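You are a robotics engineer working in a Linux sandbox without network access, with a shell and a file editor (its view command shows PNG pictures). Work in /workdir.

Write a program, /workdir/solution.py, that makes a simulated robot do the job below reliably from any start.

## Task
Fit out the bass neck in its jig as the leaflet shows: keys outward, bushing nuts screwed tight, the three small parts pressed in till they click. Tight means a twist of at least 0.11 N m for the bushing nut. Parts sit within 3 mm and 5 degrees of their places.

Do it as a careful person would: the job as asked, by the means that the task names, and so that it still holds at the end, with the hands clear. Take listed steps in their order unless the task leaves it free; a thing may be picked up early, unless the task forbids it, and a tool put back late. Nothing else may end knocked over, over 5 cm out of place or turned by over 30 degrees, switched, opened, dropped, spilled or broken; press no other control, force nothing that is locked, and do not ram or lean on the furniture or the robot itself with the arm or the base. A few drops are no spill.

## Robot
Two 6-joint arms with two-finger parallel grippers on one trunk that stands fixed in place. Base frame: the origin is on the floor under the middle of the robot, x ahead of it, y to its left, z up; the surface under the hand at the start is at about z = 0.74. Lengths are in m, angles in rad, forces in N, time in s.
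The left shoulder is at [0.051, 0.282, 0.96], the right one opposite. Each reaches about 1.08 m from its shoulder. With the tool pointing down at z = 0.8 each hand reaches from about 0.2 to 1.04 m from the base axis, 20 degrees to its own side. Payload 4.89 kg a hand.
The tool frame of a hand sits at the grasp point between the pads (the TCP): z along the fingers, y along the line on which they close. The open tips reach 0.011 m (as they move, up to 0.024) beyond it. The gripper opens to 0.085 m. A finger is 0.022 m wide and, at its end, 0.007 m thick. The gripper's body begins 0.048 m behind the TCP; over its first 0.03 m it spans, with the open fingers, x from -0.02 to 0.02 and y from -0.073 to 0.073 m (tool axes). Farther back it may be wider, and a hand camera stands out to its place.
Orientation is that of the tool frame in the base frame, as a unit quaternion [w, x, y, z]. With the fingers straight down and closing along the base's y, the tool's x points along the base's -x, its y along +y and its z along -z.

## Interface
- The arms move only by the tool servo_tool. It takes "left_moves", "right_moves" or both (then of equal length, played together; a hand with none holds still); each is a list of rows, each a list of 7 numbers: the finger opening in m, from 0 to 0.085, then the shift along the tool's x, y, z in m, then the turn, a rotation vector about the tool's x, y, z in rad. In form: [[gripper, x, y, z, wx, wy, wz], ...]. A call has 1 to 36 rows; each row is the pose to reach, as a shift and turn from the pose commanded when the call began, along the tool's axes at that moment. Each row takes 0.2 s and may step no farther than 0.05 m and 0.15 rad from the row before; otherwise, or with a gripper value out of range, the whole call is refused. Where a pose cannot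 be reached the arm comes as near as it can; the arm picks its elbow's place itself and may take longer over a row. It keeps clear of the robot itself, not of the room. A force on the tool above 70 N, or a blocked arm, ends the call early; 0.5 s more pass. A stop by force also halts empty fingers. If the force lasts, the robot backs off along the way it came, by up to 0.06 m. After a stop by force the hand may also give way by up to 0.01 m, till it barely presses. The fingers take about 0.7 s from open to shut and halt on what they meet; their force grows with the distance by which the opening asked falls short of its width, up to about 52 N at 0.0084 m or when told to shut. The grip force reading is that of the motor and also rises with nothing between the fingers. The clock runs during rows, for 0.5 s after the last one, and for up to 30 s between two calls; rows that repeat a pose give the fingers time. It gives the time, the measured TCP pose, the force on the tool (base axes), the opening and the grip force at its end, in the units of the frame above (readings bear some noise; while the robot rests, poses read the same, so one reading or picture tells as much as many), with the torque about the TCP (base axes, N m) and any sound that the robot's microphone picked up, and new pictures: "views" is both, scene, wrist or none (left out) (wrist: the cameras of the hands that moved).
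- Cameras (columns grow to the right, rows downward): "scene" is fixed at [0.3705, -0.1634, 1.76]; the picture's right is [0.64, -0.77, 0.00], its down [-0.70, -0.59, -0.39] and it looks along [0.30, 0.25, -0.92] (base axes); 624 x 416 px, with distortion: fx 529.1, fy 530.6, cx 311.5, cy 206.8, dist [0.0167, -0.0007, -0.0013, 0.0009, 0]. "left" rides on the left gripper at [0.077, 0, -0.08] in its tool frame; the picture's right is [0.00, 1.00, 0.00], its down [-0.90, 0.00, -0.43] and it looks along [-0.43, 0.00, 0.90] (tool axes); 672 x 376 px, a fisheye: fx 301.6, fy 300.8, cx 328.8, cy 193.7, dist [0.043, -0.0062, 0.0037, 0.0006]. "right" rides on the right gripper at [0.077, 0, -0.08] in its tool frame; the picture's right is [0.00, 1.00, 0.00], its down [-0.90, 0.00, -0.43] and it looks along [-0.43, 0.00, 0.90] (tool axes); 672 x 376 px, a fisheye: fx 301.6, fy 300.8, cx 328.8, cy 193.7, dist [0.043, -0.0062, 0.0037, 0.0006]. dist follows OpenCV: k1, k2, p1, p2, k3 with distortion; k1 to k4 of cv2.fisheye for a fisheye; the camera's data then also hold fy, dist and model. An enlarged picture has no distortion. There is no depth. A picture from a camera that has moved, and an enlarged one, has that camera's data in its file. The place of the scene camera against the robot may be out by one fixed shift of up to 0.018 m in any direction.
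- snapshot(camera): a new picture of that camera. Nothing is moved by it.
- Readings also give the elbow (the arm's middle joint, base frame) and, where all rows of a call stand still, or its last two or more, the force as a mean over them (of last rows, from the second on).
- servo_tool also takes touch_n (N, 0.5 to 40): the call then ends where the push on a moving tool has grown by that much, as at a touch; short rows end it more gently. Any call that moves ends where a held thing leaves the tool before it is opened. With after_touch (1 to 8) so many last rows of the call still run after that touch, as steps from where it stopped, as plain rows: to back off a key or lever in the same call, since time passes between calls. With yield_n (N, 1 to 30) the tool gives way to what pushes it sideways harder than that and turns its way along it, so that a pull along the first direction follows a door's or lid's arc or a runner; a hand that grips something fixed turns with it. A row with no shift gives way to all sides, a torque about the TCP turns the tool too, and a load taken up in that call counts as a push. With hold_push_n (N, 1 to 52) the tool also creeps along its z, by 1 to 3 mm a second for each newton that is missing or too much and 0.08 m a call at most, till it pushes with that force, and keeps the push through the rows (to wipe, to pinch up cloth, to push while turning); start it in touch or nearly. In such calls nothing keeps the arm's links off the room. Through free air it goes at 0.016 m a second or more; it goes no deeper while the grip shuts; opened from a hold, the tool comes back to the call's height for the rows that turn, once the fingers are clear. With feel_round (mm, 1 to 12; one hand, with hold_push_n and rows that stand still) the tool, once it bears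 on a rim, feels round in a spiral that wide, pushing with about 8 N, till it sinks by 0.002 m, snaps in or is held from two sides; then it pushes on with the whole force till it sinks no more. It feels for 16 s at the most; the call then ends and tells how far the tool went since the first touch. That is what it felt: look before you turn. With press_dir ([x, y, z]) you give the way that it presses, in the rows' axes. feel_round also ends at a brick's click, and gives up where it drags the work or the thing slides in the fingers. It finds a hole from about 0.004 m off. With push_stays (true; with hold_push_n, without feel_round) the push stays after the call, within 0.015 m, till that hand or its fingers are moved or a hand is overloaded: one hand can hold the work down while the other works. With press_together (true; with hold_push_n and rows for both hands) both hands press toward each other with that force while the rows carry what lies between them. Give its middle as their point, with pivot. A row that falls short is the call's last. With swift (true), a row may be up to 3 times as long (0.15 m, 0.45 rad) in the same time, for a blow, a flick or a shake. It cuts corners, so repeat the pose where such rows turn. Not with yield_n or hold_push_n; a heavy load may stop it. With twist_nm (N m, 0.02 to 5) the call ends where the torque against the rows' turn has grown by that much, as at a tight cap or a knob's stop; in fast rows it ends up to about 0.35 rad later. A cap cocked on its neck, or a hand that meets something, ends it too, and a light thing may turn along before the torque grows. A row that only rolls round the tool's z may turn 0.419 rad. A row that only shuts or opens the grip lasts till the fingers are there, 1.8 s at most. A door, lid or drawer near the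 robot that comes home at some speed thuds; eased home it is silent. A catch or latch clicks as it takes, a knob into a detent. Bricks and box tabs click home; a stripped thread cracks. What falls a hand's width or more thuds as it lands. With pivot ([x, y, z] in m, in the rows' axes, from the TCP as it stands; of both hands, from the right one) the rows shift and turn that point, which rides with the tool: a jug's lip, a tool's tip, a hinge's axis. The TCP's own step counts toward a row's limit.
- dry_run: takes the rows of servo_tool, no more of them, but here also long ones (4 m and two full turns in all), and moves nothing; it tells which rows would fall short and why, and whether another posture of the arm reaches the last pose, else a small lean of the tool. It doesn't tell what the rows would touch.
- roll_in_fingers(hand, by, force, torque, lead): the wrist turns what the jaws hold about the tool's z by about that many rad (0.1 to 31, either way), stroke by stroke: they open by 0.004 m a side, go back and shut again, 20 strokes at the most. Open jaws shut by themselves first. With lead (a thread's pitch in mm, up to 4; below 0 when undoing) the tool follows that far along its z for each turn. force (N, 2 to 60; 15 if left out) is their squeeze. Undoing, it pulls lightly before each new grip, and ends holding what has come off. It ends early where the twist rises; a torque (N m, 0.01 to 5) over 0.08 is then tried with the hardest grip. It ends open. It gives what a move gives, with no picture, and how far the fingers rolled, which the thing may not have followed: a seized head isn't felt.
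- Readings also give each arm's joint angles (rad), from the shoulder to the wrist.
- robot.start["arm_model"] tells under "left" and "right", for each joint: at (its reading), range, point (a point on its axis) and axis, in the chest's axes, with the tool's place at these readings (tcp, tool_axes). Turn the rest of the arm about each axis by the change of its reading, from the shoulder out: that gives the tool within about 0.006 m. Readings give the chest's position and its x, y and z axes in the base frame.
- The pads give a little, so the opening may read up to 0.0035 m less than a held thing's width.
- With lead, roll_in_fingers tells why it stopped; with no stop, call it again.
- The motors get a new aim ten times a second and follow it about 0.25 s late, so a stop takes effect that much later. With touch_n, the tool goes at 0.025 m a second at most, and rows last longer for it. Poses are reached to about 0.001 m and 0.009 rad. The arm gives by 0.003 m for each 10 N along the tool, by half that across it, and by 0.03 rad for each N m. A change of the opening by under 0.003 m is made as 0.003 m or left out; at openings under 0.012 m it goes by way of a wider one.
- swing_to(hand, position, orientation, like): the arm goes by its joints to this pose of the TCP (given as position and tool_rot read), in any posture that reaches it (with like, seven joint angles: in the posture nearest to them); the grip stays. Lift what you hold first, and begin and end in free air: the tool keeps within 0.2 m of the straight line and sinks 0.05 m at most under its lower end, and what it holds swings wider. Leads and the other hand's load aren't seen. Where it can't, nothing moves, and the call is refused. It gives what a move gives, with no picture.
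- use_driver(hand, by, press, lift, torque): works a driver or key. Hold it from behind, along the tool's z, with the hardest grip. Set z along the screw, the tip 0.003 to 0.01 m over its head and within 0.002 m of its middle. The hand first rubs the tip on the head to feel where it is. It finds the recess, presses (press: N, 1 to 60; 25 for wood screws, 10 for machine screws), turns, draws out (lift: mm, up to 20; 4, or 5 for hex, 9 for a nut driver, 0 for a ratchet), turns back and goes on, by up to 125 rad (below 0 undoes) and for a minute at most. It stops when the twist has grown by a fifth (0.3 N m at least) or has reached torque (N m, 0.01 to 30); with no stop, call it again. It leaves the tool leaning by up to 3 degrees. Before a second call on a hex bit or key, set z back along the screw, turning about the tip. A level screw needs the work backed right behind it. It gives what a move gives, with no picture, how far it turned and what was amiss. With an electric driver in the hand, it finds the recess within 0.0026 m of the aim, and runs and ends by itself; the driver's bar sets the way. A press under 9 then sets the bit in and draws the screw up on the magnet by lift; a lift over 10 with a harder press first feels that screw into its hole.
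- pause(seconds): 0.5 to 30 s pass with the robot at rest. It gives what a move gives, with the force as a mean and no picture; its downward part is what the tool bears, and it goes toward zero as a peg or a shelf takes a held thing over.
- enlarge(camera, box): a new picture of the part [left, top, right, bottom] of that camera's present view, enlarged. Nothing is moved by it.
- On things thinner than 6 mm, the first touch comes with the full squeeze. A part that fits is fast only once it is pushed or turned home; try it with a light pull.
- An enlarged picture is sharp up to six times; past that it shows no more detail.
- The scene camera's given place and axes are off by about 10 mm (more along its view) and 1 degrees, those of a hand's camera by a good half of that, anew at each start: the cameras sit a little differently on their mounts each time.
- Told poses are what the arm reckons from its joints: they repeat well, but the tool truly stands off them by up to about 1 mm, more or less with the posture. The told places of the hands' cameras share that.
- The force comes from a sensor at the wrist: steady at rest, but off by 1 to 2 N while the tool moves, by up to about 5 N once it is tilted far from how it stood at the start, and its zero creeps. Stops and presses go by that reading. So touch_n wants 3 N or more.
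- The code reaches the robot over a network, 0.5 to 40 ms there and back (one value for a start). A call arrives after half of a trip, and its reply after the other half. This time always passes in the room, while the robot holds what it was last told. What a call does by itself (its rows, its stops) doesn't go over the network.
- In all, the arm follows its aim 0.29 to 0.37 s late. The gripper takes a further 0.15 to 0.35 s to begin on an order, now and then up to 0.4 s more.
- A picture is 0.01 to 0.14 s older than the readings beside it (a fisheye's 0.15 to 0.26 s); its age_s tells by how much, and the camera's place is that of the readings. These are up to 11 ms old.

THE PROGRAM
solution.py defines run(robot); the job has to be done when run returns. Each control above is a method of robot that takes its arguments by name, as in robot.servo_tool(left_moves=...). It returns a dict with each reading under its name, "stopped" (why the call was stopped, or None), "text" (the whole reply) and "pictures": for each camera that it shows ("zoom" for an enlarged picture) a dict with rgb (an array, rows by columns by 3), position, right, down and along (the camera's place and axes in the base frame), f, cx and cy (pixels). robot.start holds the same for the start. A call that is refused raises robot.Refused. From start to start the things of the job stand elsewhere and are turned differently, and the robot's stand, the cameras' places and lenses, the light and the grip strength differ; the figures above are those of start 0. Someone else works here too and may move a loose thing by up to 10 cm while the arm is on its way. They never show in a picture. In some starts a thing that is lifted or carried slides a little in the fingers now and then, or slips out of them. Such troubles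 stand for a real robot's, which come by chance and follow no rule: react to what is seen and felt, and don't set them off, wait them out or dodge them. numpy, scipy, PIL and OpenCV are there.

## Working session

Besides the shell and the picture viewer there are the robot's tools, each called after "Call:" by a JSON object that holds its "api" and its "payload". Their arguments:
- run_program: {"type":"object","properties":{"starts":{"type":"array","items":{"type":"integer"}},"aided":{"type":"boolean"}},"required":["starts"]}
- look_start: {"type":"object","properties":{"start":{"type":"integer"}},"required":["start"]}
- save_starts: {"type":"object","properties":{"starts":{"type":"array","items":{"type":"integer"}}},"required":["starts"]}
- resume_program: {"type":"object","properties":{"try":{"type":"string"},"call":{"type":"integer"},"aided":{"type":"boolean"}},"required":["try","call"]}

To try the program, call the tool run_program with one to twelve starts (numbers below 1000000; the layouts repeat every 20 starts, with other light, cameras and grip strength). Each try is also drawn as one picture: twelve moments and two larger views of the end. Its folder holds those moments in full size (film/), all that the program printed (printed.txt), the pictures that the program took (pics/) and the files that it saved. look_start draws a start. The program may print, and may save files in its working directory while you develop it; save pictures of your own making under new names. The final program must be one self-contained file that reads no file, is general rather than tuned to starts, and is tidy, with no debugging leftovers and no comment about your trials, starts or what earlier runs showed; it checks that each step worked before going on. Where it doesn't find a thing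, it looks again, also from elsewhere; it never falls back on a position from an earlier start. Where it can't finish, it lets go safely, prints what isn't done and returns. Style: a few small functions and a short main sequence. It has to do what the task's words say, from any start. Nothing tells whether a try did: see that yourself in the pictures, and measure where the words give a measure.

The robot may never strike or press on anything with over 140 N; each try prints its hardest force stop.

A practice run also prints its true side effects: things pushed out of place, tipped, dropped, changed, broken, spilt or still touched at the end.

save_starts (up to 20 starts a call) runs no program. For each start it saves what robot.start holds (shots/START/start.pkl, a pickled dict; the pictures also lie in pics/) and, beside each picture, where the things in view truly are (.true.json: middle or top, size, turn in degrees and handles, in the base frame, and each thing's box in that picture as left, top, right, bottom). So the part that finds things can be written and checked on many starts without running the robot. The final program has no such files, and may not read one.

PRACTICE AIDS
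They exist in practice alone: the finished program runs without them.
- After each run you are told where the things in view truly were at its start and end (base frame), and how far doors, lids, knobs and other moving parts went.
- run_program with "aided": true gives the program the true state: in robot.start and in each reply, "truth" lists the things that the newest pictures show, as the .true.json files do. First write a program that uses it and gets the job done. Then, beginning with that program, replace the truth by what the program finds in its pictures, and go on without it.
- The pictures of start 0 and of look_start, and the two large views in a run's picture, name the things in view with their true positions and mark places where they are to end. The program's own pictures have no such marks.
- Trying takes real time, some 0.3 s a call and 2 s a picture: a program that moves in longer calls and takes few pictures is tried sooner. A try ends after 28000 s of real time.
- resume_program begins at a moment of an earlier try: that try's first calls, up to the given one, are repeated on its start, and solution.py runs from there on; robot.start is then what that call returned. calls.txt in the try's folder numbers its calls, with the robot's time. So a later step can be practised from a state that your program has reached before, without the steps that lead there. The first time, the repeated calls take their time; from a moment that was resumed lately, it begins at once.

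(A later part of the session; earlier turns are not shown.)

```bash
cd /workdir && cat src/e_jig.py src/f_bench.py
```

```text
# ---------------------------------------------------------------- the bench from above

CELL = 3 * MM
UPTURNED = pose(25 * MM * Z, rot(np.pi * X))


def plan(views, middle, half, others=()):
    """A level grid round a point, the edges that the views show on it, as complex numbers
    whose angle is twice that of the edge's normal, and their strength in any direction."""
    x, y = (np.arange(-round(reach / CELL) * 2, round(reach / CELL) * 2 + 1) * CELL / 2 for reach in half)
    grid = middle + np.stack([*np.meshgrid(x, y), np.zeros((len(y), len(x)))], -1)
    total = strength = count = 0
    for view in views:
        seen = view.shows(grid)
        seen[seen] = view.free(grid[seen], others)
        seen = cv2.erode(seen.astype(np.float32), np.ones((5, 5)))
        image = view.sample(cv2.GaussianBlur(view.image, (0, 0), 0.5 * view.pixels_per_mm(middle)), grid)
        edges = np.sum((cv2.Sobel(image, -1, 1, 0, scale=0.25) + 1j * cv2.Sobel(image, -1, 0, 1, scale=0.25)) ** 2, 2)
        edges *= seen / (abs(edges) + 0.5)
        total, strength, count = total + edges, strength + abs(edges), count + seen
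    return grid[::2, ::2], total / np.maximum(count, 1), strength / np.maximum(count, 1)


def spot(views, shape, middle, half, others, side=np.eye(4)):
    """Poses on the table at which the outline of a big thing, lying on one side, matches the views; the best first."""
    grid, edges, _ = plan(views, middle, half, others)
    edges = gaussian_filter(edges, 2)[::2, ::2]
    size = [fft.next_fast_len(n + round(shape.radius / CELL)) for n in edges.shape]
    spectrum, found = fft.fft2(edges, size), []
    points, spans = shape.edges(100 * side[2, :3])
    for yaw in np.radians(np.arange(0, 360, 2)):
        T = pose(R=rot(yaw * Z)) @ side @ pose(-shape.middle * [1, 1, 0])
        along, stamp = spans @ T[:2, :3].T @ [1, 1j], np.zeros(size, np.complex64)
        cells = np.round(apply(T, points) / CELL).astype(int)
        np.add.at(stamp, (cells[:, 1] % size[0], cells[:, 0] % size[1]), -along ** 2 / (abs(along) + 1e-9))
        score = fft.ifft2(spectrum * fft.fft2(stamp).conj()).real[:len(edges), :edges.shape[1]]
        found.append((score.max(), pose([*grid.reshape(-1, 3)[score.argmax(), :2], TABLE]) @ T))
    return [T for _, T in ranked(found)]


def find_big(views, shape, middle, half, slack=LYING, others=()):
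    """The evidence for a big thing within half of the middle, and its pose."""
    fits = [refine(views, shape, T, slack, (6, 4, 3, 2, 1.5, 1))
            for T in spot(views, shape, middle, half, others)[:6]]
    return ranked((evidence(views, shape, T, reach=1), T) for T in fits)[0]


def find_aslant(views, shape, middle, half, others):
    """The same for a long thing that may lie across others, and on its face."""
    fits = [(0, None)]
    for height, side in product((0.015, 0.04), (np.eye(4), UPTURNED)):
        T = raised(spot(views, shape, middle + height * Z, half, others, side)[0], height + 0.01)
        near = sorted(views, key=lambda view: -view.shows(apply(T, shape.cloud)).sum())[:8]
        for U in (T, turned(T, apply(T, shape.middle), np.pi * Z)):
            U = climb(near, shape, U, (8 * MM, 0.08, 0.03, 0.017), (2, 2, 1, 1, 0.5, 0.5))[1]
            U = refine(near, shape, U, ASLANT, (3, 3, 2, 2, 1.5, 1))
            fits = ranked([*fits, (evidence(near, shape, U, reach=1), U)])
            log("  aslant", height, f"{evidence(near, shape, U, reach=1):.2f}", pp(U))  #D
            if fits[0][0] > 0.65:
                return fits[0]
    return fits[0]


def calibrate(views, shape, guess):
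    """The error of a camera's mount, and the pose of a level, fixed thing as that arm reckons it.
    Only views by a leaning hand can tell the height of the thing from that of the camera."""
    def misfits(x, found, slack):
        for view in views:
            view.place(np.eye(4), x[:6])
        T = guess @ pose(x[6:9], rot(x[9:]))
        return np.concatenate([view.misfit(T, *match[:3]) * match[3] for view, match in found] + [x / slack])

    x, poses = np.zeros(12), [scan([view], shape, [guess], square(0.024, 2 * MM))[0][1] for view in views]
    guess = levelled(guess)
    for reaches in ((6, 4, 3, 2, 1.5, 1), (3, 2, 1.5, 1), (1.5, 1)):
        fits = [(view, refine([view], shape, T, AFLOAT, reaches)) for view, T in zip(views, poses)]
        found = [(view, view.matches(shape, T, 2)) for view, T in fits if evidence([view], shape, T, reach=1) > 0.7]
        if len(found) < 4:
            raise Trouble("the jig's plate is not seen well enough to measure by")
        height = 2 * MM if any(view.tool[2, 2] > -0.9 for view, _ in found) else 0.01 * MM
        terms = found, np.array([0.02] * 6 + [0.1, 0.1, height, 0.002, 0.002, 1])
        x = least_squares(misfits, x, x_scale=0.01, args=terms).x
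        x = least_squares(misfits, x, x_scale=0.01, args=terms, loss="cauchy", f_scale=0.5).x
        misfits(x, *terms)
        poses = [guess @ pose(x[6:9], rot(x[9:]))] * len(views)
    return x[:6], poses[0]


# ---------------------------------------------------------------- the things on the bench

ROUND = range(0, 360, 30)
ROOM, HEADROOM = 4.5 * MM, 20 * MM


@dataclass(eq=False)
class Kind:
    """A sort of thing, in millimetres and degrees.

    proof: the merit in close pictures at which it counts as seen
    lies: its ways to rest, each a tilt, the side that is down, and the range of yaws that look different
    hold: for fitting, its width between the pads and the height of the fingertips
    places, yaws: the places along its x axis that suit that hold, the best first, and the yaws of the tool
    turns: the yaws at which it may be seated
    pivot: for standing it up, the place along its z axis, how far the fingertips pass that place,
        and how far the hand leans
    entry: a shift along its base that sets it on the rim, how far over its seat it then stands,
        and how far it sinks at least when it goes in
    """
    name: str
    shape: Shape
    count: int = 1
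    proof: float = 0.9
    lies: tuple = ()
    hold: tuple = ()
    places: tuple = (0,)
    yaws: tuple = (0, 180)
    turns: tuple = (0,)
    pivot: tuple = ()
    entry: tuple = ()

    @property
    def is_round(self):
        return len(self.yaws) > 2

    def grips(self):
        """The poses of the tool, in the thing's frame, in which it is held for fitting, with their merits."""
        width, tips = np.multiply(self.hold, MM)
        for place, yaw in product(self.places, self.yaws):
            grip = tool_pose([place * MM, 0, tips + tip_reach(width)], np.radians(yaw))
            yield -0.02 * abs(place - self.places[0]), grip

    def rests(self, tilt, down, span):
        """The poses in which it rests in one way on the level z = 0, with its axis over the origin."""
        R = rot(np.radians(tilt) * Y) @ rot(-np.radians(down) * Z)
        T = pose([*-R[:2, 2] * min(self.shape.middle[2], 12 * MM), -(self.shape.points @ R[2]).min()], R)
        step = min(0.3, 4.5 * MM / norm(apply(T, self.shape.points)[:, :2], axis=1).max())
        return [pose(R=rot(yaw * Z)) @ T for yaw in np.arange(0, np.radians(span), step)]


JIG = Kind("jig", jig_shape())
BOARD = Kind("parts board", board_shape())
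NECK = Kind("bass neck", neck_shape(), hold=(46.3, 5), places=(195, 175, 215, 235, 155, 255))
HEAD = Kind("machine head", head_shape(), 4, 0.62, ((0, 0, 360), (102, 0, 360), (102, 180, 360), (100, -90, 360)),
            hold=(9.5, 26), yaws=ROUND, pivot=(33, 5, 17), entry=(-3.5, 6, 3))
NUT = Kind("bushing nut", nut_shape(), 4, 0.72,
           ((0, 0, 60), (180, 0, 60), (109, 0, 360), (99, 30, 360), (60, 0, 360), (60, 30, 360)),
           hold=(16, 7.5), yaws=range(30, 360, 60), turns=ROUND, pivot=(5, 3, 25), entry=(-3.5, 29.3, 20))
STRING_NUT = Kind("string nut", string_nut_shape(), 1, 0.9,
                  ((90, 0, 360), (0, 0, 180), (180, 0, 180), (90, 25, 360), (90, -25, 360)),
                  hold=(6, 7), yaws=(90, 270), turns=(0, 180), pivot=(5.5, 0, 10), entry=(3.5, 6.4, 5))
COVER = Kind("truss rod cover", cover_shape(), 1, 0.9, ((0, 0, 360), (180, 0, 360), (90, 97, 360), (90, -97, 360)),
             hold=(22, 4.5), places=(4,), pivot=(1, 1.5, 40), entry=(-3.5, 5, 1.2))
RETAINER = Kind("string retainer", retainer_shape(), 1, 0.85, ((0, 0, 1), (180, 0, 1), (90, 0, 360), (64, 0, 360)),
                hold=(15.9, 10), yaws=ROUND, turns=ROUND, pivot=(15, 3, 29), entry=(-3.5, 8, 2))
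PARTS = HEAD, NUT, STRING_NUT, COVER, RETAINER


@dataclass(eq=False)
class Thing:
    """A thing at its pose. Once it is in its seat, it tells the step, the hand and the grip that put it there."""
    kind: Kind
    T: np.ndarray
    step: object = None
    hand: Hand = None
    grip: np.ndarray = None
    done: bool = False

    @property
    def middle(self):
        return apply(self.T, self.kind.shape.middle)

    @property
    def core(self):
        return apply(self.T, self.kind.shape.middle * Z)

    @property
    def points(self):
        return apply(self.T, self.kind.shape.points)

    @property
    def cloud(self):
        return apply(self.T, self.kind.shape.cloud)

    @property
    def on_table(self):
        return self.T[2, 3] < TABLE + 4 * MM and tilt_of(self.T) < 0.04

    def distance(self, points):
        return self.kind.shape.distance(apply(inv(self.T), points))


class Bench:
    """Both hands, and what is known to lie before them."""

    def __init__(self, robot):
        self.hands, self.refused = [Hand(robot, "left"), Hand(robot, "right")], robot.Refused
        self.things, self.ground = [], np.array([[0.0, 0.2], [0.0, -0.2]])
        self.lost_at, self.sought_at, self.failed_at, self.vain_searches = None, [], [], 0

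    def add(self, thing):
        """Notes a thing. The ground between the things and from them to the robot is taken to be clear."""
        self.things.append(thing)
        points = np.r_[self.ground, thing.points[:, :2], thing.points[:, :2] * [0, 1]]
        self.ground = points[ConvexHull(points).vertices]

    def drop(self, thing):
        self.things.remove(thing)
        self.lost_at = thing.middle

    def give_up(self, thing):
        """Forgets a thing that the fingers come for."""
        self.drop(thing)
        self.sought_at.append(thing.core)

    def all(self, kind):
        return [thing for thing in self.things if thing.kind is kind]

    def one(self, kind):
        return self.all(kind)[0]

    def loose(self, kinds):
        return [thing for thing in self.things if thing.kind in kinds and not thing.step]

    def used_for(self, step):
        return next((thing for thing in self.things if thing.step is step), None)

    def solids(self, near, *but, within=0.12):
        """The shapes and poses of the things near a point."""
        return [(t.kind.shape, t.T) for t in self.things
                if t not in but and norm(t.middle - near) < t.kind.shape.radius + within]

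    def levels(self, near):
        """The heights of the tops on which a part at this place may rest."""
        heights, tops = TABLE + np.arange(0, 0.06, 0.5 * MM), set()
        for place in near[:2] + np.r_[ring(0.012, corners=8), [[0, 0]]]:
            column = np.c_[np.tile(place, (len(heights), 1)), heights - 0.25 * MM]
            inside = np.any([t.distance(column) < 0 for t in self.things if t.kind not in PARTS], axis=0)
            tops.add(heights[inside].max(initial=TABLE))
        return sorted(tops)

    def clearance(self, T, opening):
        """The least gap between a hand at T and the things, up to 2 cm."""
        hand = hand_shape(round(opening / MM), whole=True)
        points = apply(T, hand.cloud)
        gaps = [0.02, 4 * (points[:, 2].min() - TABLE)]
        for shape, place in self.solids(T[:3, 3], within=0.2):
            local = apply(inv(place), points)
            local = local[np.all((local > shape.points.min(0) - 0.02) & (local < shape.points.max(0) + 0.02), 1)]
            if len(local):
                gaps += [shape.distance(local, 4).min(), hand.distance(apply(inv(T) @ place, shape.points), 4).min()]
        return min(gaps)

    def beyond(self, points):
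        """How far each point lies outside the known ground."""
        fence = ConvexHull(self.ground).equations
        return (points[:, :2] @ fence[:, :2].T + fence[:, 2]).max(1)

    def exposure(self, T, opening=OPEN):
        """How far a hand at T stands out over unknown ground. Tall things stand only behind the jig, leaning back."""
        points = apply(T, hand_shape(round(opening / MM), whole=True).points)
        out, height = self.beyond(points), points[:, 2] - TABLE
        behind = points[:, 0] - self.one(JIG).points[:, 0].max()
        return (np.where(height > 0.1, np.minimum(out, behind), out) - 0.3 * height).max()

    def headroom(self, hand):
        """A function that tells how far the hand at a pose has to rise for its sagging load to clear the things."""
        def cells(points):
            return tuple(np.round(points[:, :2] / 0.01).astype(int).T)

        def lift_at(T):
            points = apply(T, carried)
            unknown = TABLE + 0.06 * (incomplete | (self.beyond(points) > 0.04))
            return (np.maximum(relief[cells(points)], unknown) + sag - points[:, 2]).max() + HEADROOM

        body = hand_shape(round(hand.width / MM), whole=True).cloud
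        load = apply(hand.load.held, hand.load.thing.kind.shape.cloud)
        carried, sag = np.r_[body, load], np.r_[np.zeros(len(body)), 0.11 * norm(load, axis=1)]
        incomplete = sum(kind.count - len(self.all(kind)) for kind in (NECK, *PARTS)) > 1
        cloud = np.concatenate([thing.cloud for thing in self.things])
        relief = np.zeros((300, 300))
        np.maximum.at(relief, cells(cloud), cloud[:, 2])
        relief = maximum_filter(relief, 5, mode="wrap")
        return lift_at

    def ease(self, hand, T, opening):
        """How well a pose suits a hand, as a number up to 0; minus infinity where it will not do."""
        room = self.clearance(T, opening) if hand.reaches(T) else 0
        if room < 0.8 * MM:
            return -np.inf
        twist, across = hand.coordinates(T)[6] - hand.heading(T), -hand.sign * T[1, 3]
        failures = sum(np.all(np.less(gap(T, U), (0.01, 0.2))) for U in self.failed_at)
        return (200 * min(room - ROOM, 0) - 2500 * max(0, self.exposure(T, opening) - 0.005) ** 2
                - 0.03 * twist ** 2 - 0.5 * max(0, across) - 2 * failures)

    def nearest_first(self, point):
        return self.hands[::1 if point[1] > -0.05 else -1]

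    def park(self, hand):
        home = tool_pose([0.42, 0.6 * hand.sign, 1.05])
        if gap(hand.T, home)[0] > 0.02:
            hand.travel(home, rest=0)

    def go(self, hand, goal):
        """Takes a hand to a pose, with the other one out of its way. A load is carried low."""
        self.park(self.hands[hand is self.hands[0]])
        free = hand.skim(goal, self.headroom(hand)) if hand.load else hand.travel(goal)
        if free and gap(hand.T, goal)[0] > 3 * MM:
            free = hand.move(goal, rest=2)
        if not free or gap(hand.T, goal)[0] > 4 * MM:
            log("short", pp(goal), mm(hand.T[:3, 3] - goal[:3, 3]), hand.read("joint angles"), hand.reply["text"][:200])  #D
            raise Trouble(f"the {hand.side} hand has not got to where it should")


def attempt(bench, do, *args):
    """Does something; tells whether it went without trouble."""
    try:
        do(bench, *args)
        return True
    except (Trouble, bench.refused) as trouble:
        print(f"Trouble: {trouble}")
        return False
```

```bash
cd /workdir && cat src/g_survey.py
```

```text
# ---------------------------------------------------------------- finding

LIKELY, SURE, DOUBT = 0.85, 1.0, 0.2
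PATIENCE = 9


def find_jig(bench, hand):
    """Finds the jig, and measures by it the camera's mount and the arm's offset."""
    for place in ((0.62, 0.1), (0.55, -0.15), (0.55, 0.3)):
        target = np.r_[place, TABLE]
        bench.go(hand, aim(target, 0.42, 0, 0.2))
        sure, guess = find_big([hand.look(target, 0.55)], JIG.shape, target + 0.024 * Z, (0.25, 0.3), AFLOAT)
        if sure > 0.7:
            break
    else:
        raise Trouble("the jig is not found")
    plate = apply(guess, 0.024 * Z)
    yaw = hand.heading(tool_pose(plate))
    stands = [tool_pose(plate + 0.2 * Z, yaw + a) for a in (2.35, 0.8, -0.8, -2.35)]
    stands += [tool_pose(plate + 0.06 * Z, yaw + a) for a in (-2.35, -0.8, 0.8, 2.35)]
    stands += [tool_pose(plate + 0.13 * Z + side * Y, yaw) for side in (-0.09, 0.09)]
    stands += [aim(plate, 0.24, yaw + a, 0.8) for a in (-0.7, 0.7)]
    views = [hand.look(plate, 0.25) for T in stands if hand.reaches(T) and hand.move(T, rest=2)]
    hand.mount, T = calibrate(views, JIG.shape, guess)
    if not bench.things:
        bench.add(Thing(JIG, levelled(T)))
    hand.world = pose(bench.one(JIG).T[:3, 3] - T[:3, 3])


def look_at(bench, target, span, distance, yaws):
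    """A picture of a place, from the steepest stand that is safe, or no picture."""
    for (farther, lean), hand, yaw in product(((1, 0.3), (1.2, 0.55), (1.5, 0.8)), bench.nearest_first(target), yaws):
        T = aim(target, distance * farther, yaw, lean)
        if bench.exposure(T, hand.opening) < 0 and hand.reaches(T) and attempt(bench, Bench.go, hand, T):
            return [hand.look(target, span)]
    return []


def look_round(bench, target, span, yaws=(0.9, 0.5, 1.4)):
    """Pictures of a place from its left and from its right."""
    return sum((look_at(bench, target, span, 0.2, side * np.array(yaws)) for side in (1, -1)), [])


def survey(bench, middle, half, yaw):
    """Pictures that cover the bench within half of the middle."""
    views = []
    along, across = (np.linspace(0.1 - reach, reach - 0.1, int(np.ceil(reach / 0.07)) - 1) for reach in half)
    for k, y in enumerate(across):
        for x in along[::(-1) ** k]:
            views += look_at(bench, middle + [x, y, 0], 0.33, 0.3, [yaw])
    return views


def spots(bench, views, middle, half):
    """Places where the views show a small cluster of edges that no known big thing explains, the likeliest first,
    and for each how much of it is left without the long straight lines of the furniture."""
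    grid, _, busy = plan(views, middle, half)
    busy = busy[::2, ::2]
    unknown = np.ones(busy.shape, np.uint8)
    for thing in bench.things:
        if thing.kind not in PARTS:
            points = apply(thing.T, thing.kind.shape.samples[:, :3])
            for u, v in np.round((points - grid[0, 0])[:, :2] / CELL).astype(int):
                cv2.circle(unknown, (int(u), int(v)), 1, 0, -1)
    lines = np.maximum(*(grey_opening(maximum_filter(busy, 3), size) for size in ((1, 35), (35, 1))))
    lump, apart = (gaussian_filter(edges * unknown, 2.8) - gaussian_filter(edges * unknown, 9)
                   for edges in (busy, (busy - lines).clip(0)))
    peaks = (lump == maximum_filter(lump, 7)) & (lump > 0.08)
    order = np.argsort(-(lump + apart)[peaks])[:80]
    return zip(grid[peaks][order], apart[peaks][order])


def room_round(points, others):
    """The least gap between the points and the others."""
    return min((shape.distance(apply(inv(T), points)).min() for shape, T in others), default=1)


def clear_of(others, shape, found, count):
    """The first few of the scored poses in which the shape lies inside none of the others."""
    return list(islice((fit for fit in found if room_round(apply(fit[1], shape.points), others) > -4 * MM), count))


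def judge(views, kind, T, others):
    """The merit of a part at T, and that part. It is high where the views bear the part out better than right
    beside it, and nil where the part is known already, would lie inside something or lean on nothing."""
    shape, thing = kind.shape, Thing(kind, T)
    known = any(other is shape and norm(Thing(kind, place).core - thing.core) < 7 * MM for other, place in others)
    nearest = room_round(thing.cloud, others)
    stable = any(abs(np.degrees(tilt_of(T)) - lie[0]) < 8 for lie in kind.lies)
    if known or nearest < -3 * MM or nearest > 3 * MM and not stable:
        return 0, thing
    along = np.cross(np.cross(Z, T[:3, 1]), Z)
    sides = [side / norm(side) for side in (along, -along, np.cross(along, Z), np.cross(Z, along))]
    offsets = [side * (np.ptp(thing.points @ side) + 2 * MM) for side in sides]
    beside = max(evidence(views, shape, pose(offset) @ T, others) for offset in offsets)
    score = scan(views, shape, [T], np.zeros((1, 3)), others)[0][0]
    shown, whole = (sum(len(view.outline(shape, T, hiding)[0]) for view in views) for hiding in (others, ()))
    return (score + evidence(views, shape, T, others) - 0.5 * beside) * min(1, 1.7 * shown / (whole + 1)), thing


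def clutter(views, thing, others):
    """How many edges there are round a thing; it is high among the drawings of a leaflet."""
    shape, foot = thing.kind.shape, np.r_[thing.middle[:2], thing.points[:, 2].min()]
    return plan(views, foot, [shape.radius + 0.02] * 2, [*others, (shape, thing.T)])[2].mean()


def resting_fits(views, kind, found, others):
    """The judged parts that the best of the scored poses lead to, either way round."""
    for score, T in clear_of(others, kind.shape, found, 2):
        for U in (T, turned(T, apply(T, kind.shape.middle), np.pi * Z)) if score > 0.15 else ():
            yield judge(views, kind, refine(views, kind.shape, U, RESTING, (2, 1.4, 1, 0.7, 0.4), others), others)


def leaning_fits(views, kind, T, others):
    """The same for a part that lies about as at T, but tipped up by something under it."""
    shape, floor, ticks = kind.shape, apply(T, kind.shape.points)[:, 2].min(), np.arange(-0.6, 0.61, 0.15)
    poses = [turned(T, apply(T, shape.middle), turn) for turn in product(ticks, ticks, (-0.1, 0, 0.1))]
    poses = [raised(U, floor - apply(U, shape.points)[:, 2].min()) for U in poses]
    for _, U in clear_of(others, shape, scan(views[:2], shape, poses, square(8 * MM, 1 * MM)), 1):
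        turn = min(0.15, 2.5 * MM / shape.radius)
        U = climb(views[:2], shape, U, (2 * MM, turn, turn, turn), (2, 1, 1, 0.5))[1]
        merit, thing = judge(views, kind, refine(views, shape, U, ASLANT, (1, 0.7, 0.4), others), others)
        yield merit - 0.12, thing


def identify(bench, views, kinds, near, leaning=False, last=None):
    """The merit of the part that best explains what the views show near a point, and that part.
    With leaning, it may also rest otherwise than it would on a level top. Last is the part as it was last seen."""
    others, levels = bench.solids(near, within=0.07), bench.levels(near)
    views = [view for view in views if view.free(near + level(ring(0.015, corners=4), 0)).all()]
    views = sorted(views, key=lambda view: norm(view.project(near) - view.centre))[:4]
    fits, rough = [(0, None)], {kind: [] for kind in kinds}
    if views and last:
        fits = ranked([*fits, *resting_fits(views, last.kind, [(1, last.T)], others)])
    for rank, kind in product(range(6), kinds):
        if views and rank < len(kind.lies) and fits[0][0] < SURE:
            poses = [pose([*near[:2], height]) @ T for height in levels for T in kind.rests(*kind.lies[rank])]
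            found = scan(views[:2], kind.shape, poses, square(0.019, 1.5 * MM))
            fits = ranked([*fits, *resting_fits(views, kind, found, others)])
            rough[kind] = ranked(rough[kind] + found[:2])
    for rank, kind in product(range(3), kinds):
        if views and leaning and fits[0][0] < SURE - 0.12:
            fits = ranked([*fits, *leaning_fits(views, kind, rough[kind][rank][1], others)])
    merit, thing = fits[0]
    return merit and merit - 1.5 * max(0, clutter(views, thing, others) - 0.22), thing


def examine(bench, kinds, near, last=None):
    """Looks closely at a place, and from more sides if in doubt. Gives by how much the likeliest part
    passes its proof, and that part, which is noted if it passes. It counts for it that it is where it was,
    and against it that the fingers have come for it in vain."""
    views = look_round(bench, near, 0.12)
    merit, thing = identify(bench, views, kinds, near, True, last)
    log("examine", f"{merit:.2f}", thing and (thing.kind.name, pp(thing.T)), [v.n for v in views])  #D
    if thing and -1.5 * DOUBT < merit - thing.kind.proof < DOUBT:
        views += look_round(bench, thing.core, 0.12, (2.3, 1.9, 0.2))
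        merit, thing = identify(bench, views, kinds, thing.core, True, thing)
        log("  more", f"{merit:.2f}", thing and (thing.kind.name, pp(thing.T)), [v.n for v in views])  #D
    if not thing:
        return -1, None
    stays = bool(last) and norm(last.core - thing.core) < 6 * MM
    in_vain = min(2, sum(norm(place - thing.core) < 15 * MM for place in bench.sought_at))
    margin = merit - thing.kind.proof + DOUBT * (1.25 * stays - 0.75 * in_vain - (len(views) < 2))
    if tilt_of(thing.T) < 0.07:
        thing.T = turned(thing.T, thing.middle, swing(thing.T[:3, 2], Z))
    if margin > 0:
        bench.add(thing)
    return margin, thing


def missing(bench, kinds):
    return [kind for kind in kinds if len(bench.all(kind)) < kind.count]


def find_neck_and_board(bench, views, kinds, middle, half):
    for kind in missing(bench, kinds):
        terms, others = (views, kind.shape, middle + 0.005 * Z, half), bench.solids(middle, within=1)
        sure, T = find_big(*terms, others=others)
        log("big", kind.name, f"{sure:.2f}", pp(T))  #D
        if kind is NECK and sure < 0.7:
            sure, T = ranked([(sure, T), find_aslant(*terms, others)])[0]
        if sure > 0.55:
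            bench.add(Thing(kind, T))


def find_parts(bench, views, kinds, middle, half):
    """Examines the spots that look much like a missing part, and then those that most look like anything.
    Gives what has nearly passed."""
    def worth_a_look(near):
        parts = [thing for thing in bench.things if thing.kind in PARTS]
        return missing(bench, kinds) and all(t.distance([[*near[:2], t.middle[2]]]) > 6 * MM for t in parts)

    def look_closer(near, guess):
        examined.append(examine(bench, sorted(missing(bench, kinds), key=lambda kind: kind is not guess), near))

    doubts, examined = [], []
    for near, apart in spots(bench, views, middle, half):
        merit, guess = identify(bench, views, missing(bench, kinds), near) if worth_a_look(near) else (0, None)
        if merit > 0.55: log("spot", f"{merit:.2f} {apart:.2f}", guess.kind.name, pp(guess.T))  #D
        if merit > LIKELY:
            look_closer(guess.core, guess.kind)
        elif merit > 0:
            doubts.append((merit + 2 * min(apart, 0.25), near, guess.kind))
    for _, near, guess in ranked(doubts)[:3 + len(views) // 3]:
        if worth_a_look(near):
            look_closer(near, guess)
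    return [thing for margin, thing in ranked(examined) if -DOUBT < margin <= 0]


def comb(bench, kinds, middle, half, yaw):
    """Notes the missing things that lie within half of the middle; gives the doubtful ones."""
    views = survey(bench, middle, half, yaw)
    log("survey", len(views), [v.n for v in views[:1]])  #D
    if not views:
        return []
    find_neck_and_board(bench, views, [kind for kind in kinds if kind not in PARTS], middle, half + 0.06)
    return find_parts(bench, views, [kind for kind in kinds if kind in PARTS], middle, half + 0.03)


def search(bench, kinds):
    """Looks for what is missing: round the place of the last loss, then all over the bench, from ever new sides.
    If that is in vain, the likeliest thing near that place gets the benefit of the doubt."""
    middle, doubtful = bench.one(JIG).T[:3, 3] + [-0.03, -0.14, 0.01], []
    if missing(bench, kinds) and bench.lost_at is not None and NECK not in missing(bench, kinds):
        doubtful = comb(bench, kinds, np.r_[bench.lost_at[:2], middle[2]], np.array([0.15, 0.15]), 0)
    for _ in range(3):
        if missing(bench, kinds) and bench.vain_searches < PATIENCE:
            comb(bench, kinds, middle, np.array([0.3, 0.5]), 0.7 * np.sin(2.1 * bench.vain_searches))
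            bench.vain_searches += bool(missing(bench, kinds))
        if doubtful and doubtful[0].kind in missing(bench, kinds):
            log("adopt", doubtful[0].kind.name, pp(doubtful[0].T))  #D
            bench.add(doubtful[0])
        doubtful = []


def take_stock(bench):
    for hand in bench.hands[::-1]:
        find_jig(bench, hand)
    search(bench, (NECK, BOARD, *PARTS))
```

```bash
cd /workdir && cat src/h_handle.py
```

```text
# ---------------------------------------------------------------- handling

CAMERA_UP, CAMERA_DOWN = np.radians([-62, 43])
UPRIGHT, INVERTED = np.radians([15, 160])


@dataclass
class Load:
    """A held thing, its width and its pose in the tool's frame."""
    thing: Thing
    width: float
    held: np.ndarray


def top(options):
    return max((option[0] for option in options), default=-np.inf)


def best(options, trouble):
    """The rest of the option with the greatest merit."""
    options = ranked(option for option in options if option[0] > -np.inf)
    if not options:
        raise Trouble(trouble)
    log("merit", f"{options[0][0]:.2f} of", len(options))  #D
    return options[0][1:]


def look_between(hand, kind, T):
    """A picture of the part of a thing that lies at the fingertips of a tool at T."""
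    return hand.look(apply(T, 0.02 * Z), min(0.2, 3 * kind.shape.radius + 0.04))


def pick(bench, hand, thing, grip, width, room=ROOM, low=False):
    """Takes a thing with the tool at the pose grip in its frame; low is a light grip close over what it lies on."""
    kind, others = thing.kind, bench.solids(thing.middle, thing)
    hand.opening = width + 2 * room
    bench.failed_at.append(thing.T @ grip)
    bench.give_up(thing)
    across = (thing.T @ grip)[:3, 1]
    up = (Z - across[2] * across) / (1 - across[2] ** 2)
    bench.go(hand, pose(0.045 * up) @ thing.T @ grip)
    view = look_between(hand, kind, thing.T @ grip)
    found = refine([view], kind.shape, thing.T, LYING, (2, 1.2, 0.7, 0.4), others)
    log("pick", hand.side, kind.name, view.n, f"e {evidence([view], kind.shape, found, others):.2f}", mm(apply(found, kind.shape.middle) - thing.middle), f"yaw {np.degrees(yaw_of(thing.T @ grip @ pose(R=DOWN))):.0f}")  #D
    snap("pick", [view], [(kind.shape, found)])  #D
    if evidence([view], kind.shape, found, others) < 0.35:
        raise Trouble(f"the {kind.name} is not where it was")
    thing.T, T = found, found @ grip
    hand.settle(pose(0.04 * up) @ T, within=1 * MM)
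    touched = hand.touch_down(T[2, 3] + 4 * MM, step=5 * MM, up=up)
    if not touched:
        hand.settle(pose(4 * MM * up) @ T, within=0.5 * MM)
        touched = hand.touch_down(T[2, 3] - 3 * MM * low, up=up)
    log("  down", touched, mm(hand.T[:3, 3] - T[:3, 3]))  #D
    if touched and hand.T[2, 3] > T[2, 3] + 2 * MM:
        raise Trouble(f"the fingers land on something at the {kind.name}")
    if touched:
        hand.rise(tip_reach(width) - tip_reach(hand.opening) + 0.4 * MM)
    hand.grip(width - 5 * MM if low else 0)
    held = inv(grip)
    held[[0, 2], 3] = (inv(hand.T) @ thing.T)[[0, 2], 3]
    hand.load = Load(thing, max(hand.width, width), held)
    log("  grip", mm(hand.width), "of", mm(width), hand.read("grip_force"), hand.read("contact_force"), mm(hand.T[:3, 3] - T[:3, 3]))  #D
    if not (hand.holds and hand.rise(0.03) and hand.holds):
        raise Trouble(f"the {kind.name} is not in the hand")
    bench.failed_at, bench.sought_at = [], []


def carry(bench, hand, goal):
    """Brings the load to a pose. Where the neck has to be turned round, that is done in front of the jig."""
    goal = goal @ inv(hand.load.held)
    if hand.load.thing.kind is NECK and gap(hand.T, goal)[1] > 0.5:
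        place = [bench.one(JIG).T[0, 3] - 0.07, goal[1, 3], max(goal[2, 3], CRUISE)]
        for T in (hand.T, goal):
            bench.go(hand, pose(place, T[:3, :3]))
    bench.go(hand, goal)
    if not hand.holds:
        raise Trouble(f"the {hand.load.thing.kind.name} has slipped out")


def release(hand, room=ROOM):
    hand.grip(hand.load.width + 2 * room)
    hand.load = None
    hand.rise(0.04)


def resting_places(bench, hand, pitch):
    """Poses of the tool, at a pitch, in which its load is down on a free part of the bench, with their merits."""
    load, jig = hand.load, bench.one(JIG).T[:3, 3]
    places = np.array([[max(0.34, jig[0] - x), jig[1] - y, TABLE + 0.01]
                       for x in (0.14, 0.19, 0.24) for y in np.arange(-0.15, 0.46, 0.05)])
    room = np.min([thing.distance(places) for thing in bench.things], axis=0).clip(0, 0.08)
    worth = 30 * room - norm(places - hand.T[:3, 3], axis=1)
    tips = level(rect(-0.011, 0.011, 0, 0), tip_reach(load.width))
    points = np.r_[apply(load.held, load.thing.kind.shape.points), tips]
    for k, yaw in product(np.argsort(-worth)[:8], np.radians(ROUND)):
        T = tool_pose((0, 0, 0), yaw, pitch)
        middle = apply(T @ load.held, load.thing.kind.shape.middle)
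        T[:3, 3] = [*(places[k] - middle)[:2], TABLE - apply(T, points)[:, 2].min()]
        laid = Thing(load.thing.kind, T @ load.held)
        handy = tilt_of(laid.T) < 0.5 or any(h.reaches(hold[1]) for h in bench.hands for hold in turning_holds(laid))
        yield worth[k] + 2 * handy + bench.ease(hand, raised(T, 2 * MM), load.width + 6 * ROOM), T


def neck_places(bench, hand):
    """The same for the neck. Where it has lain aslant, something may be hidden."""
    load, jig = hand.load, bench.one(JIG).T
    side = UPTURNED if load.held[2, 2] > 0 else np.eye(4)
    cloud = np.concatenate([thing.cloud[::3] for thing in bench.things + [load.thing] * (not load.thing.on_table)])
    for x, y, turn, yaw in product(np.arange(0, 0.5, 0.05), np.arange(-0.24, 0.2, 0.03), (0, 180), range(-30, 31, 15)):
        bed = jig @ pose([x, y, 0], rot(np.radians(turn + yaw) * Z))
        room = norm((abs(apply(inv(bed), cloud)[:, :2]) - [0.255, 0.04]).clip(0), axis=1).min()
        ends = apply(bed, level(rect(-0.255, 0.255, -0.03, 0.03), 0))
        if room > 0 and ends[:, 0].min() > 0.32:
            T = bed @ side @ pose(-NECK.shape.middle * X) @ inv(load.held)
            outside = max(0, bench.beyond(ends).max())
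            yield 60 * min(room, 0.03) - 30 * outside - 0.1 * gap(T, hand.T)[1] + bench.ease(hand, T, OPEN), T


def set_down(bench, hand, pitch=0.0):
    """Lays the load down on a free place."""
    load = hand.load
    places = neck_places(bench, hand) if load.thing.kind is NECK else resting_places(bench, hand, pitch)
    load.thing.T = best(places, "there is no free place on the bench")[0] @ load.held
    carry(bench, hand, raised(load.thing.T, 0.025))
    hand.touch_down(hand.T[2, 3] - 0.018, step=5 * MM) or hand.touch_down(hand.T[2, 3] - 0.012)
    log("set down", pp(load.thing.T), mm(hand.T[:3, 3] - (load.thing.T @ inv(load.held))[:3, 3]), f"yaw {np.degrees(yaw_of(hand.T @ pose(R=DOWN))):.0f} pitch {np.degrees(pitch):.0f}")  #D
    snap("down", [look_between(hand, load.thing.kind, hand.T)], [(load.thing.kind.shape, hand.T @ load.held)])  #D
    load.thing.T = raised(load.thing.T, max(0, (hand.T @ load.held)[2, 3] - load.thing.T[2, 3]))
    release(hand, 3 * ROOM)
    bench.add(load.thing)


def closing(thing, T):
    """Gives the tool's pose round what lies between fingertips at T, and the width of that, if they hold it well."""
    x, y, z = apply(inv(T), thing.cloud).T
    across, inner = (y[(abs(x) < 11 * MM - margin) & (z < -margin)] for margin in (0, 1.5 * MM))
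    if len(inner) and np.ptp(inner) > max(5 * MM, np.ptp(across) - 3 * MM):
        width = np.ptp(across)
        yield T @ pose([0, across.min() + width / 2, -tip_reach(width)]), width


def turning_holds(thing):
    """Ways to take a part that does not stand by a leaning hand, and to turn it toward upright."""
    tilt, inverted = tilt_of(thing.T), tilt_of(thing.T) > INVERTED
    (along, depth), lean = np.multiply(thing.kind.pivot[:2], MM), np.radians(thing.kind.pivot[2])
    point = apply(thing.T, along * Z)
    height = point[2] - max(thing.points[:, 2].min(), TABLE) - depth * np.cos(lean)
    yaws = bearing(thing.T[:3, 0 if inverted else 2]) + np.radians([*thing.kind.turns, 180] if inverted else [0])
    for yaw, side, above in product(yaws, (1, -1), (0.5 * MM, 3.5 * MM)):
        aside = max(-6 * MM, 11 * MM - (height - above) / np.sin(lean))
        pitch = np.clip(side * (lean - tilt), CAMERA_UP, CAMERA_DOWN)
        left = tilt - abs(pitch - side * lean)
        tips = tool_pose(point, yaw + np.pi * (side > 0), side * lean) @ pose([-side * aside, 0, depth])
        true_to_faces = thing.kind.is_round or abs(tips[:3, 1] @ thing.T[:3, :2]).max() > 0.98
        for T, width in closing(thing, tips) if aside < 11 * MM and (true_to_faces and left < 0.45 or inverted) else ():
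            yield 4 - left - 100 * above, T, width, pitch


def pinches(thing):
    """Ways to take a part from straight above, also with the fingers off its middle, and to leave it as it lies."""
    tilt = tilt_of(thing.T)
    ahead = bearing(thing.T[:3, 2 if UPRIGHT < tilt < INVERTED else 0])
    any_way = thing.kind.is_round and not UPRIGHT < tilt < INVERTED
    usual = thing.T[2, 3] + thing.kind.hold[1] * MM if tilt < UPRIGHT else thing.core[2] - 2 * MM
    heights = {usual, np.clip(thing.points[:, 2].max() - 4 * MM, usual, usual + 4 * MM)}
    for yaw, aside, tips in product(range(0, 360, 15 if any_way else 90), (0, -7 * MM, 7 * MM), heights):
        for T, width in closing(thing, tool_pose([*thing.core[:2], tips], ahead + np.radians(yaw)) @ pose(aside * X)):
            yield -30 * abs(aside) - 40 * (tips - usual), T, width, 0


def hold_options(bench, thing):
    """Ways to take a part and lay it down again: their merit, the hand, its pose, width, room and last pitch."""
    holds = [*pinches(thing), *(turning_holds(thing) if tilt_of(thing.T) > UPRIGHT else ())]
    return [(worth + bench.ease(hand, T, width + 2 * room), hand, T, width, room, pitch)
            for hand, room, (worth, T, width, pitch) in product(bench.hands, (ROOM, 2.5 * MM), holds)]


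def shift(bench, thing):
    """Brings a part to a free place, and nearer to upright if it can."""
    options = hold_options(bench, thing)
    if top(options) == -np.inf:
        bench.give_up(thing)
    hand, T, width, room, pitch = best(options, f"the {thing.kind.name} cannot be gripped")
    pick(bench, hand, thing, inv(thing.T) @ T, width, room, low=pitch != 0)
    set_down(bench, hand, pitch)


def handovers(bench, neck):
    """Ways to pass the upturned neck on: their merit, the hands, their grips, and its poses down, on edge and up."""
    def rated(hand, grips, *poses):
        return [(worth + sum(bench.ease(hand, T @ grip, opening) for T in poses), grip) for worth, grip in grips]

    opening, place = NECK.hold[0] * MM + 2 * ROOM, [bench.one(JIG).T[0, 3] - 0.08, -0.05, TABLE + 0.2]
    from_behind = [(worth, UPTURNED @ raised(grip, -3 * MM)) for worth, grip in NECK.grips()]
    for (giver, taker), yaw, roll in product((bench.hands, bench.hands[::-1]), (35, 145, 215, 325), (1, -1)):
        poses = [pose(place, rot(np.radians(yaw) * Z) @ rot(roll * angle * X)) @ pose(-NECK.shape.middle)
                 for angle in (np.pi, np.pi / 2, 0)]
        gives = rated(giver, from_behind, neck.T, *poses[:2])
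        takes = rated(taker, NECK.grips(), *poses[1:])
        for (a, give), (b, take) in product(gives, takes):
            if abs(give[0, 3] - take[0, 3]) > 0.035:
                yield a + b, giver, taker, give, take, poses


def turn_over(bench, neck):
    """Passes a neck that lies on its face from one hand to the other, which lays it down face up."""
    giver, taker, give, take, (down, on_edge, up) = best(handovers(bench, neck), "the neck cannot be turned over")
    pick(bench, giver, neck, give, NECK.hold[0] * MM)
    carry(bench, giver, down)
    taker.opening, passed = OPEN, False
    if giver.move(on_edge @ give) and taker.move(*(on_edge @ raised(take, back) for back in (0.15, 0.05)), rest=2):
        taker.grip(0 if taker.move(on_edge @ take, step=5 * MM, touch_n=6) else OPEN)
        passed = taker.holds
    log("handover", passed, giver.side, mm(taker.width), mm(giver.width), taker.read("contact_force"), mm(taker.T[:3, 3] - (on_edge @ take)[:3, 3]))  #D
    if passed:
        taker.load, giver.load = Load(neck, giver.load.width, inv(take)), None
    free, holder = (giver, taker) if passed else (taker, giver)
    free.grip(OPEN)
    free.move(free.T @ pose(-0.15 * Z))
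    bench.park(free)
    holder.move(up @ take if passed else down @ give)
    set_down(bench, holder)


def let_go(bench):
    """Frees the hands after trouble, and lifts them. A neck that has fallen may have scattered the loose parts."""
    for hand in bench.hands:
        if hand.load:
            hand.grip(hand.opening)
        if hand.load and not hand.holds:
            for thing in bench.loose(PARTS) if hand.load.thing.kind is NECK else ():
                bench.drop(thing)
            bench.lost_at, width, hand.load = hand.T[:3, 3], hand.load.width, None
            hand.grip(width + 2 * ROOM)
        hand.rise(max(0.001, CRUISE - hand.T[2, 3]))
        if hand.load:
            set_down(bench, hand, np.arcsin(-hand.T[2, 0]))


def withdraw(bench):
    """Takes the hands away; what one of them still holds is lowered till it rests, and let go."""
    for hand in bench.hands:
        if hand.load:
            hand.touch_down(TABLE, step=5 * MM)
            release(hand)
        bench.park(hand)
```

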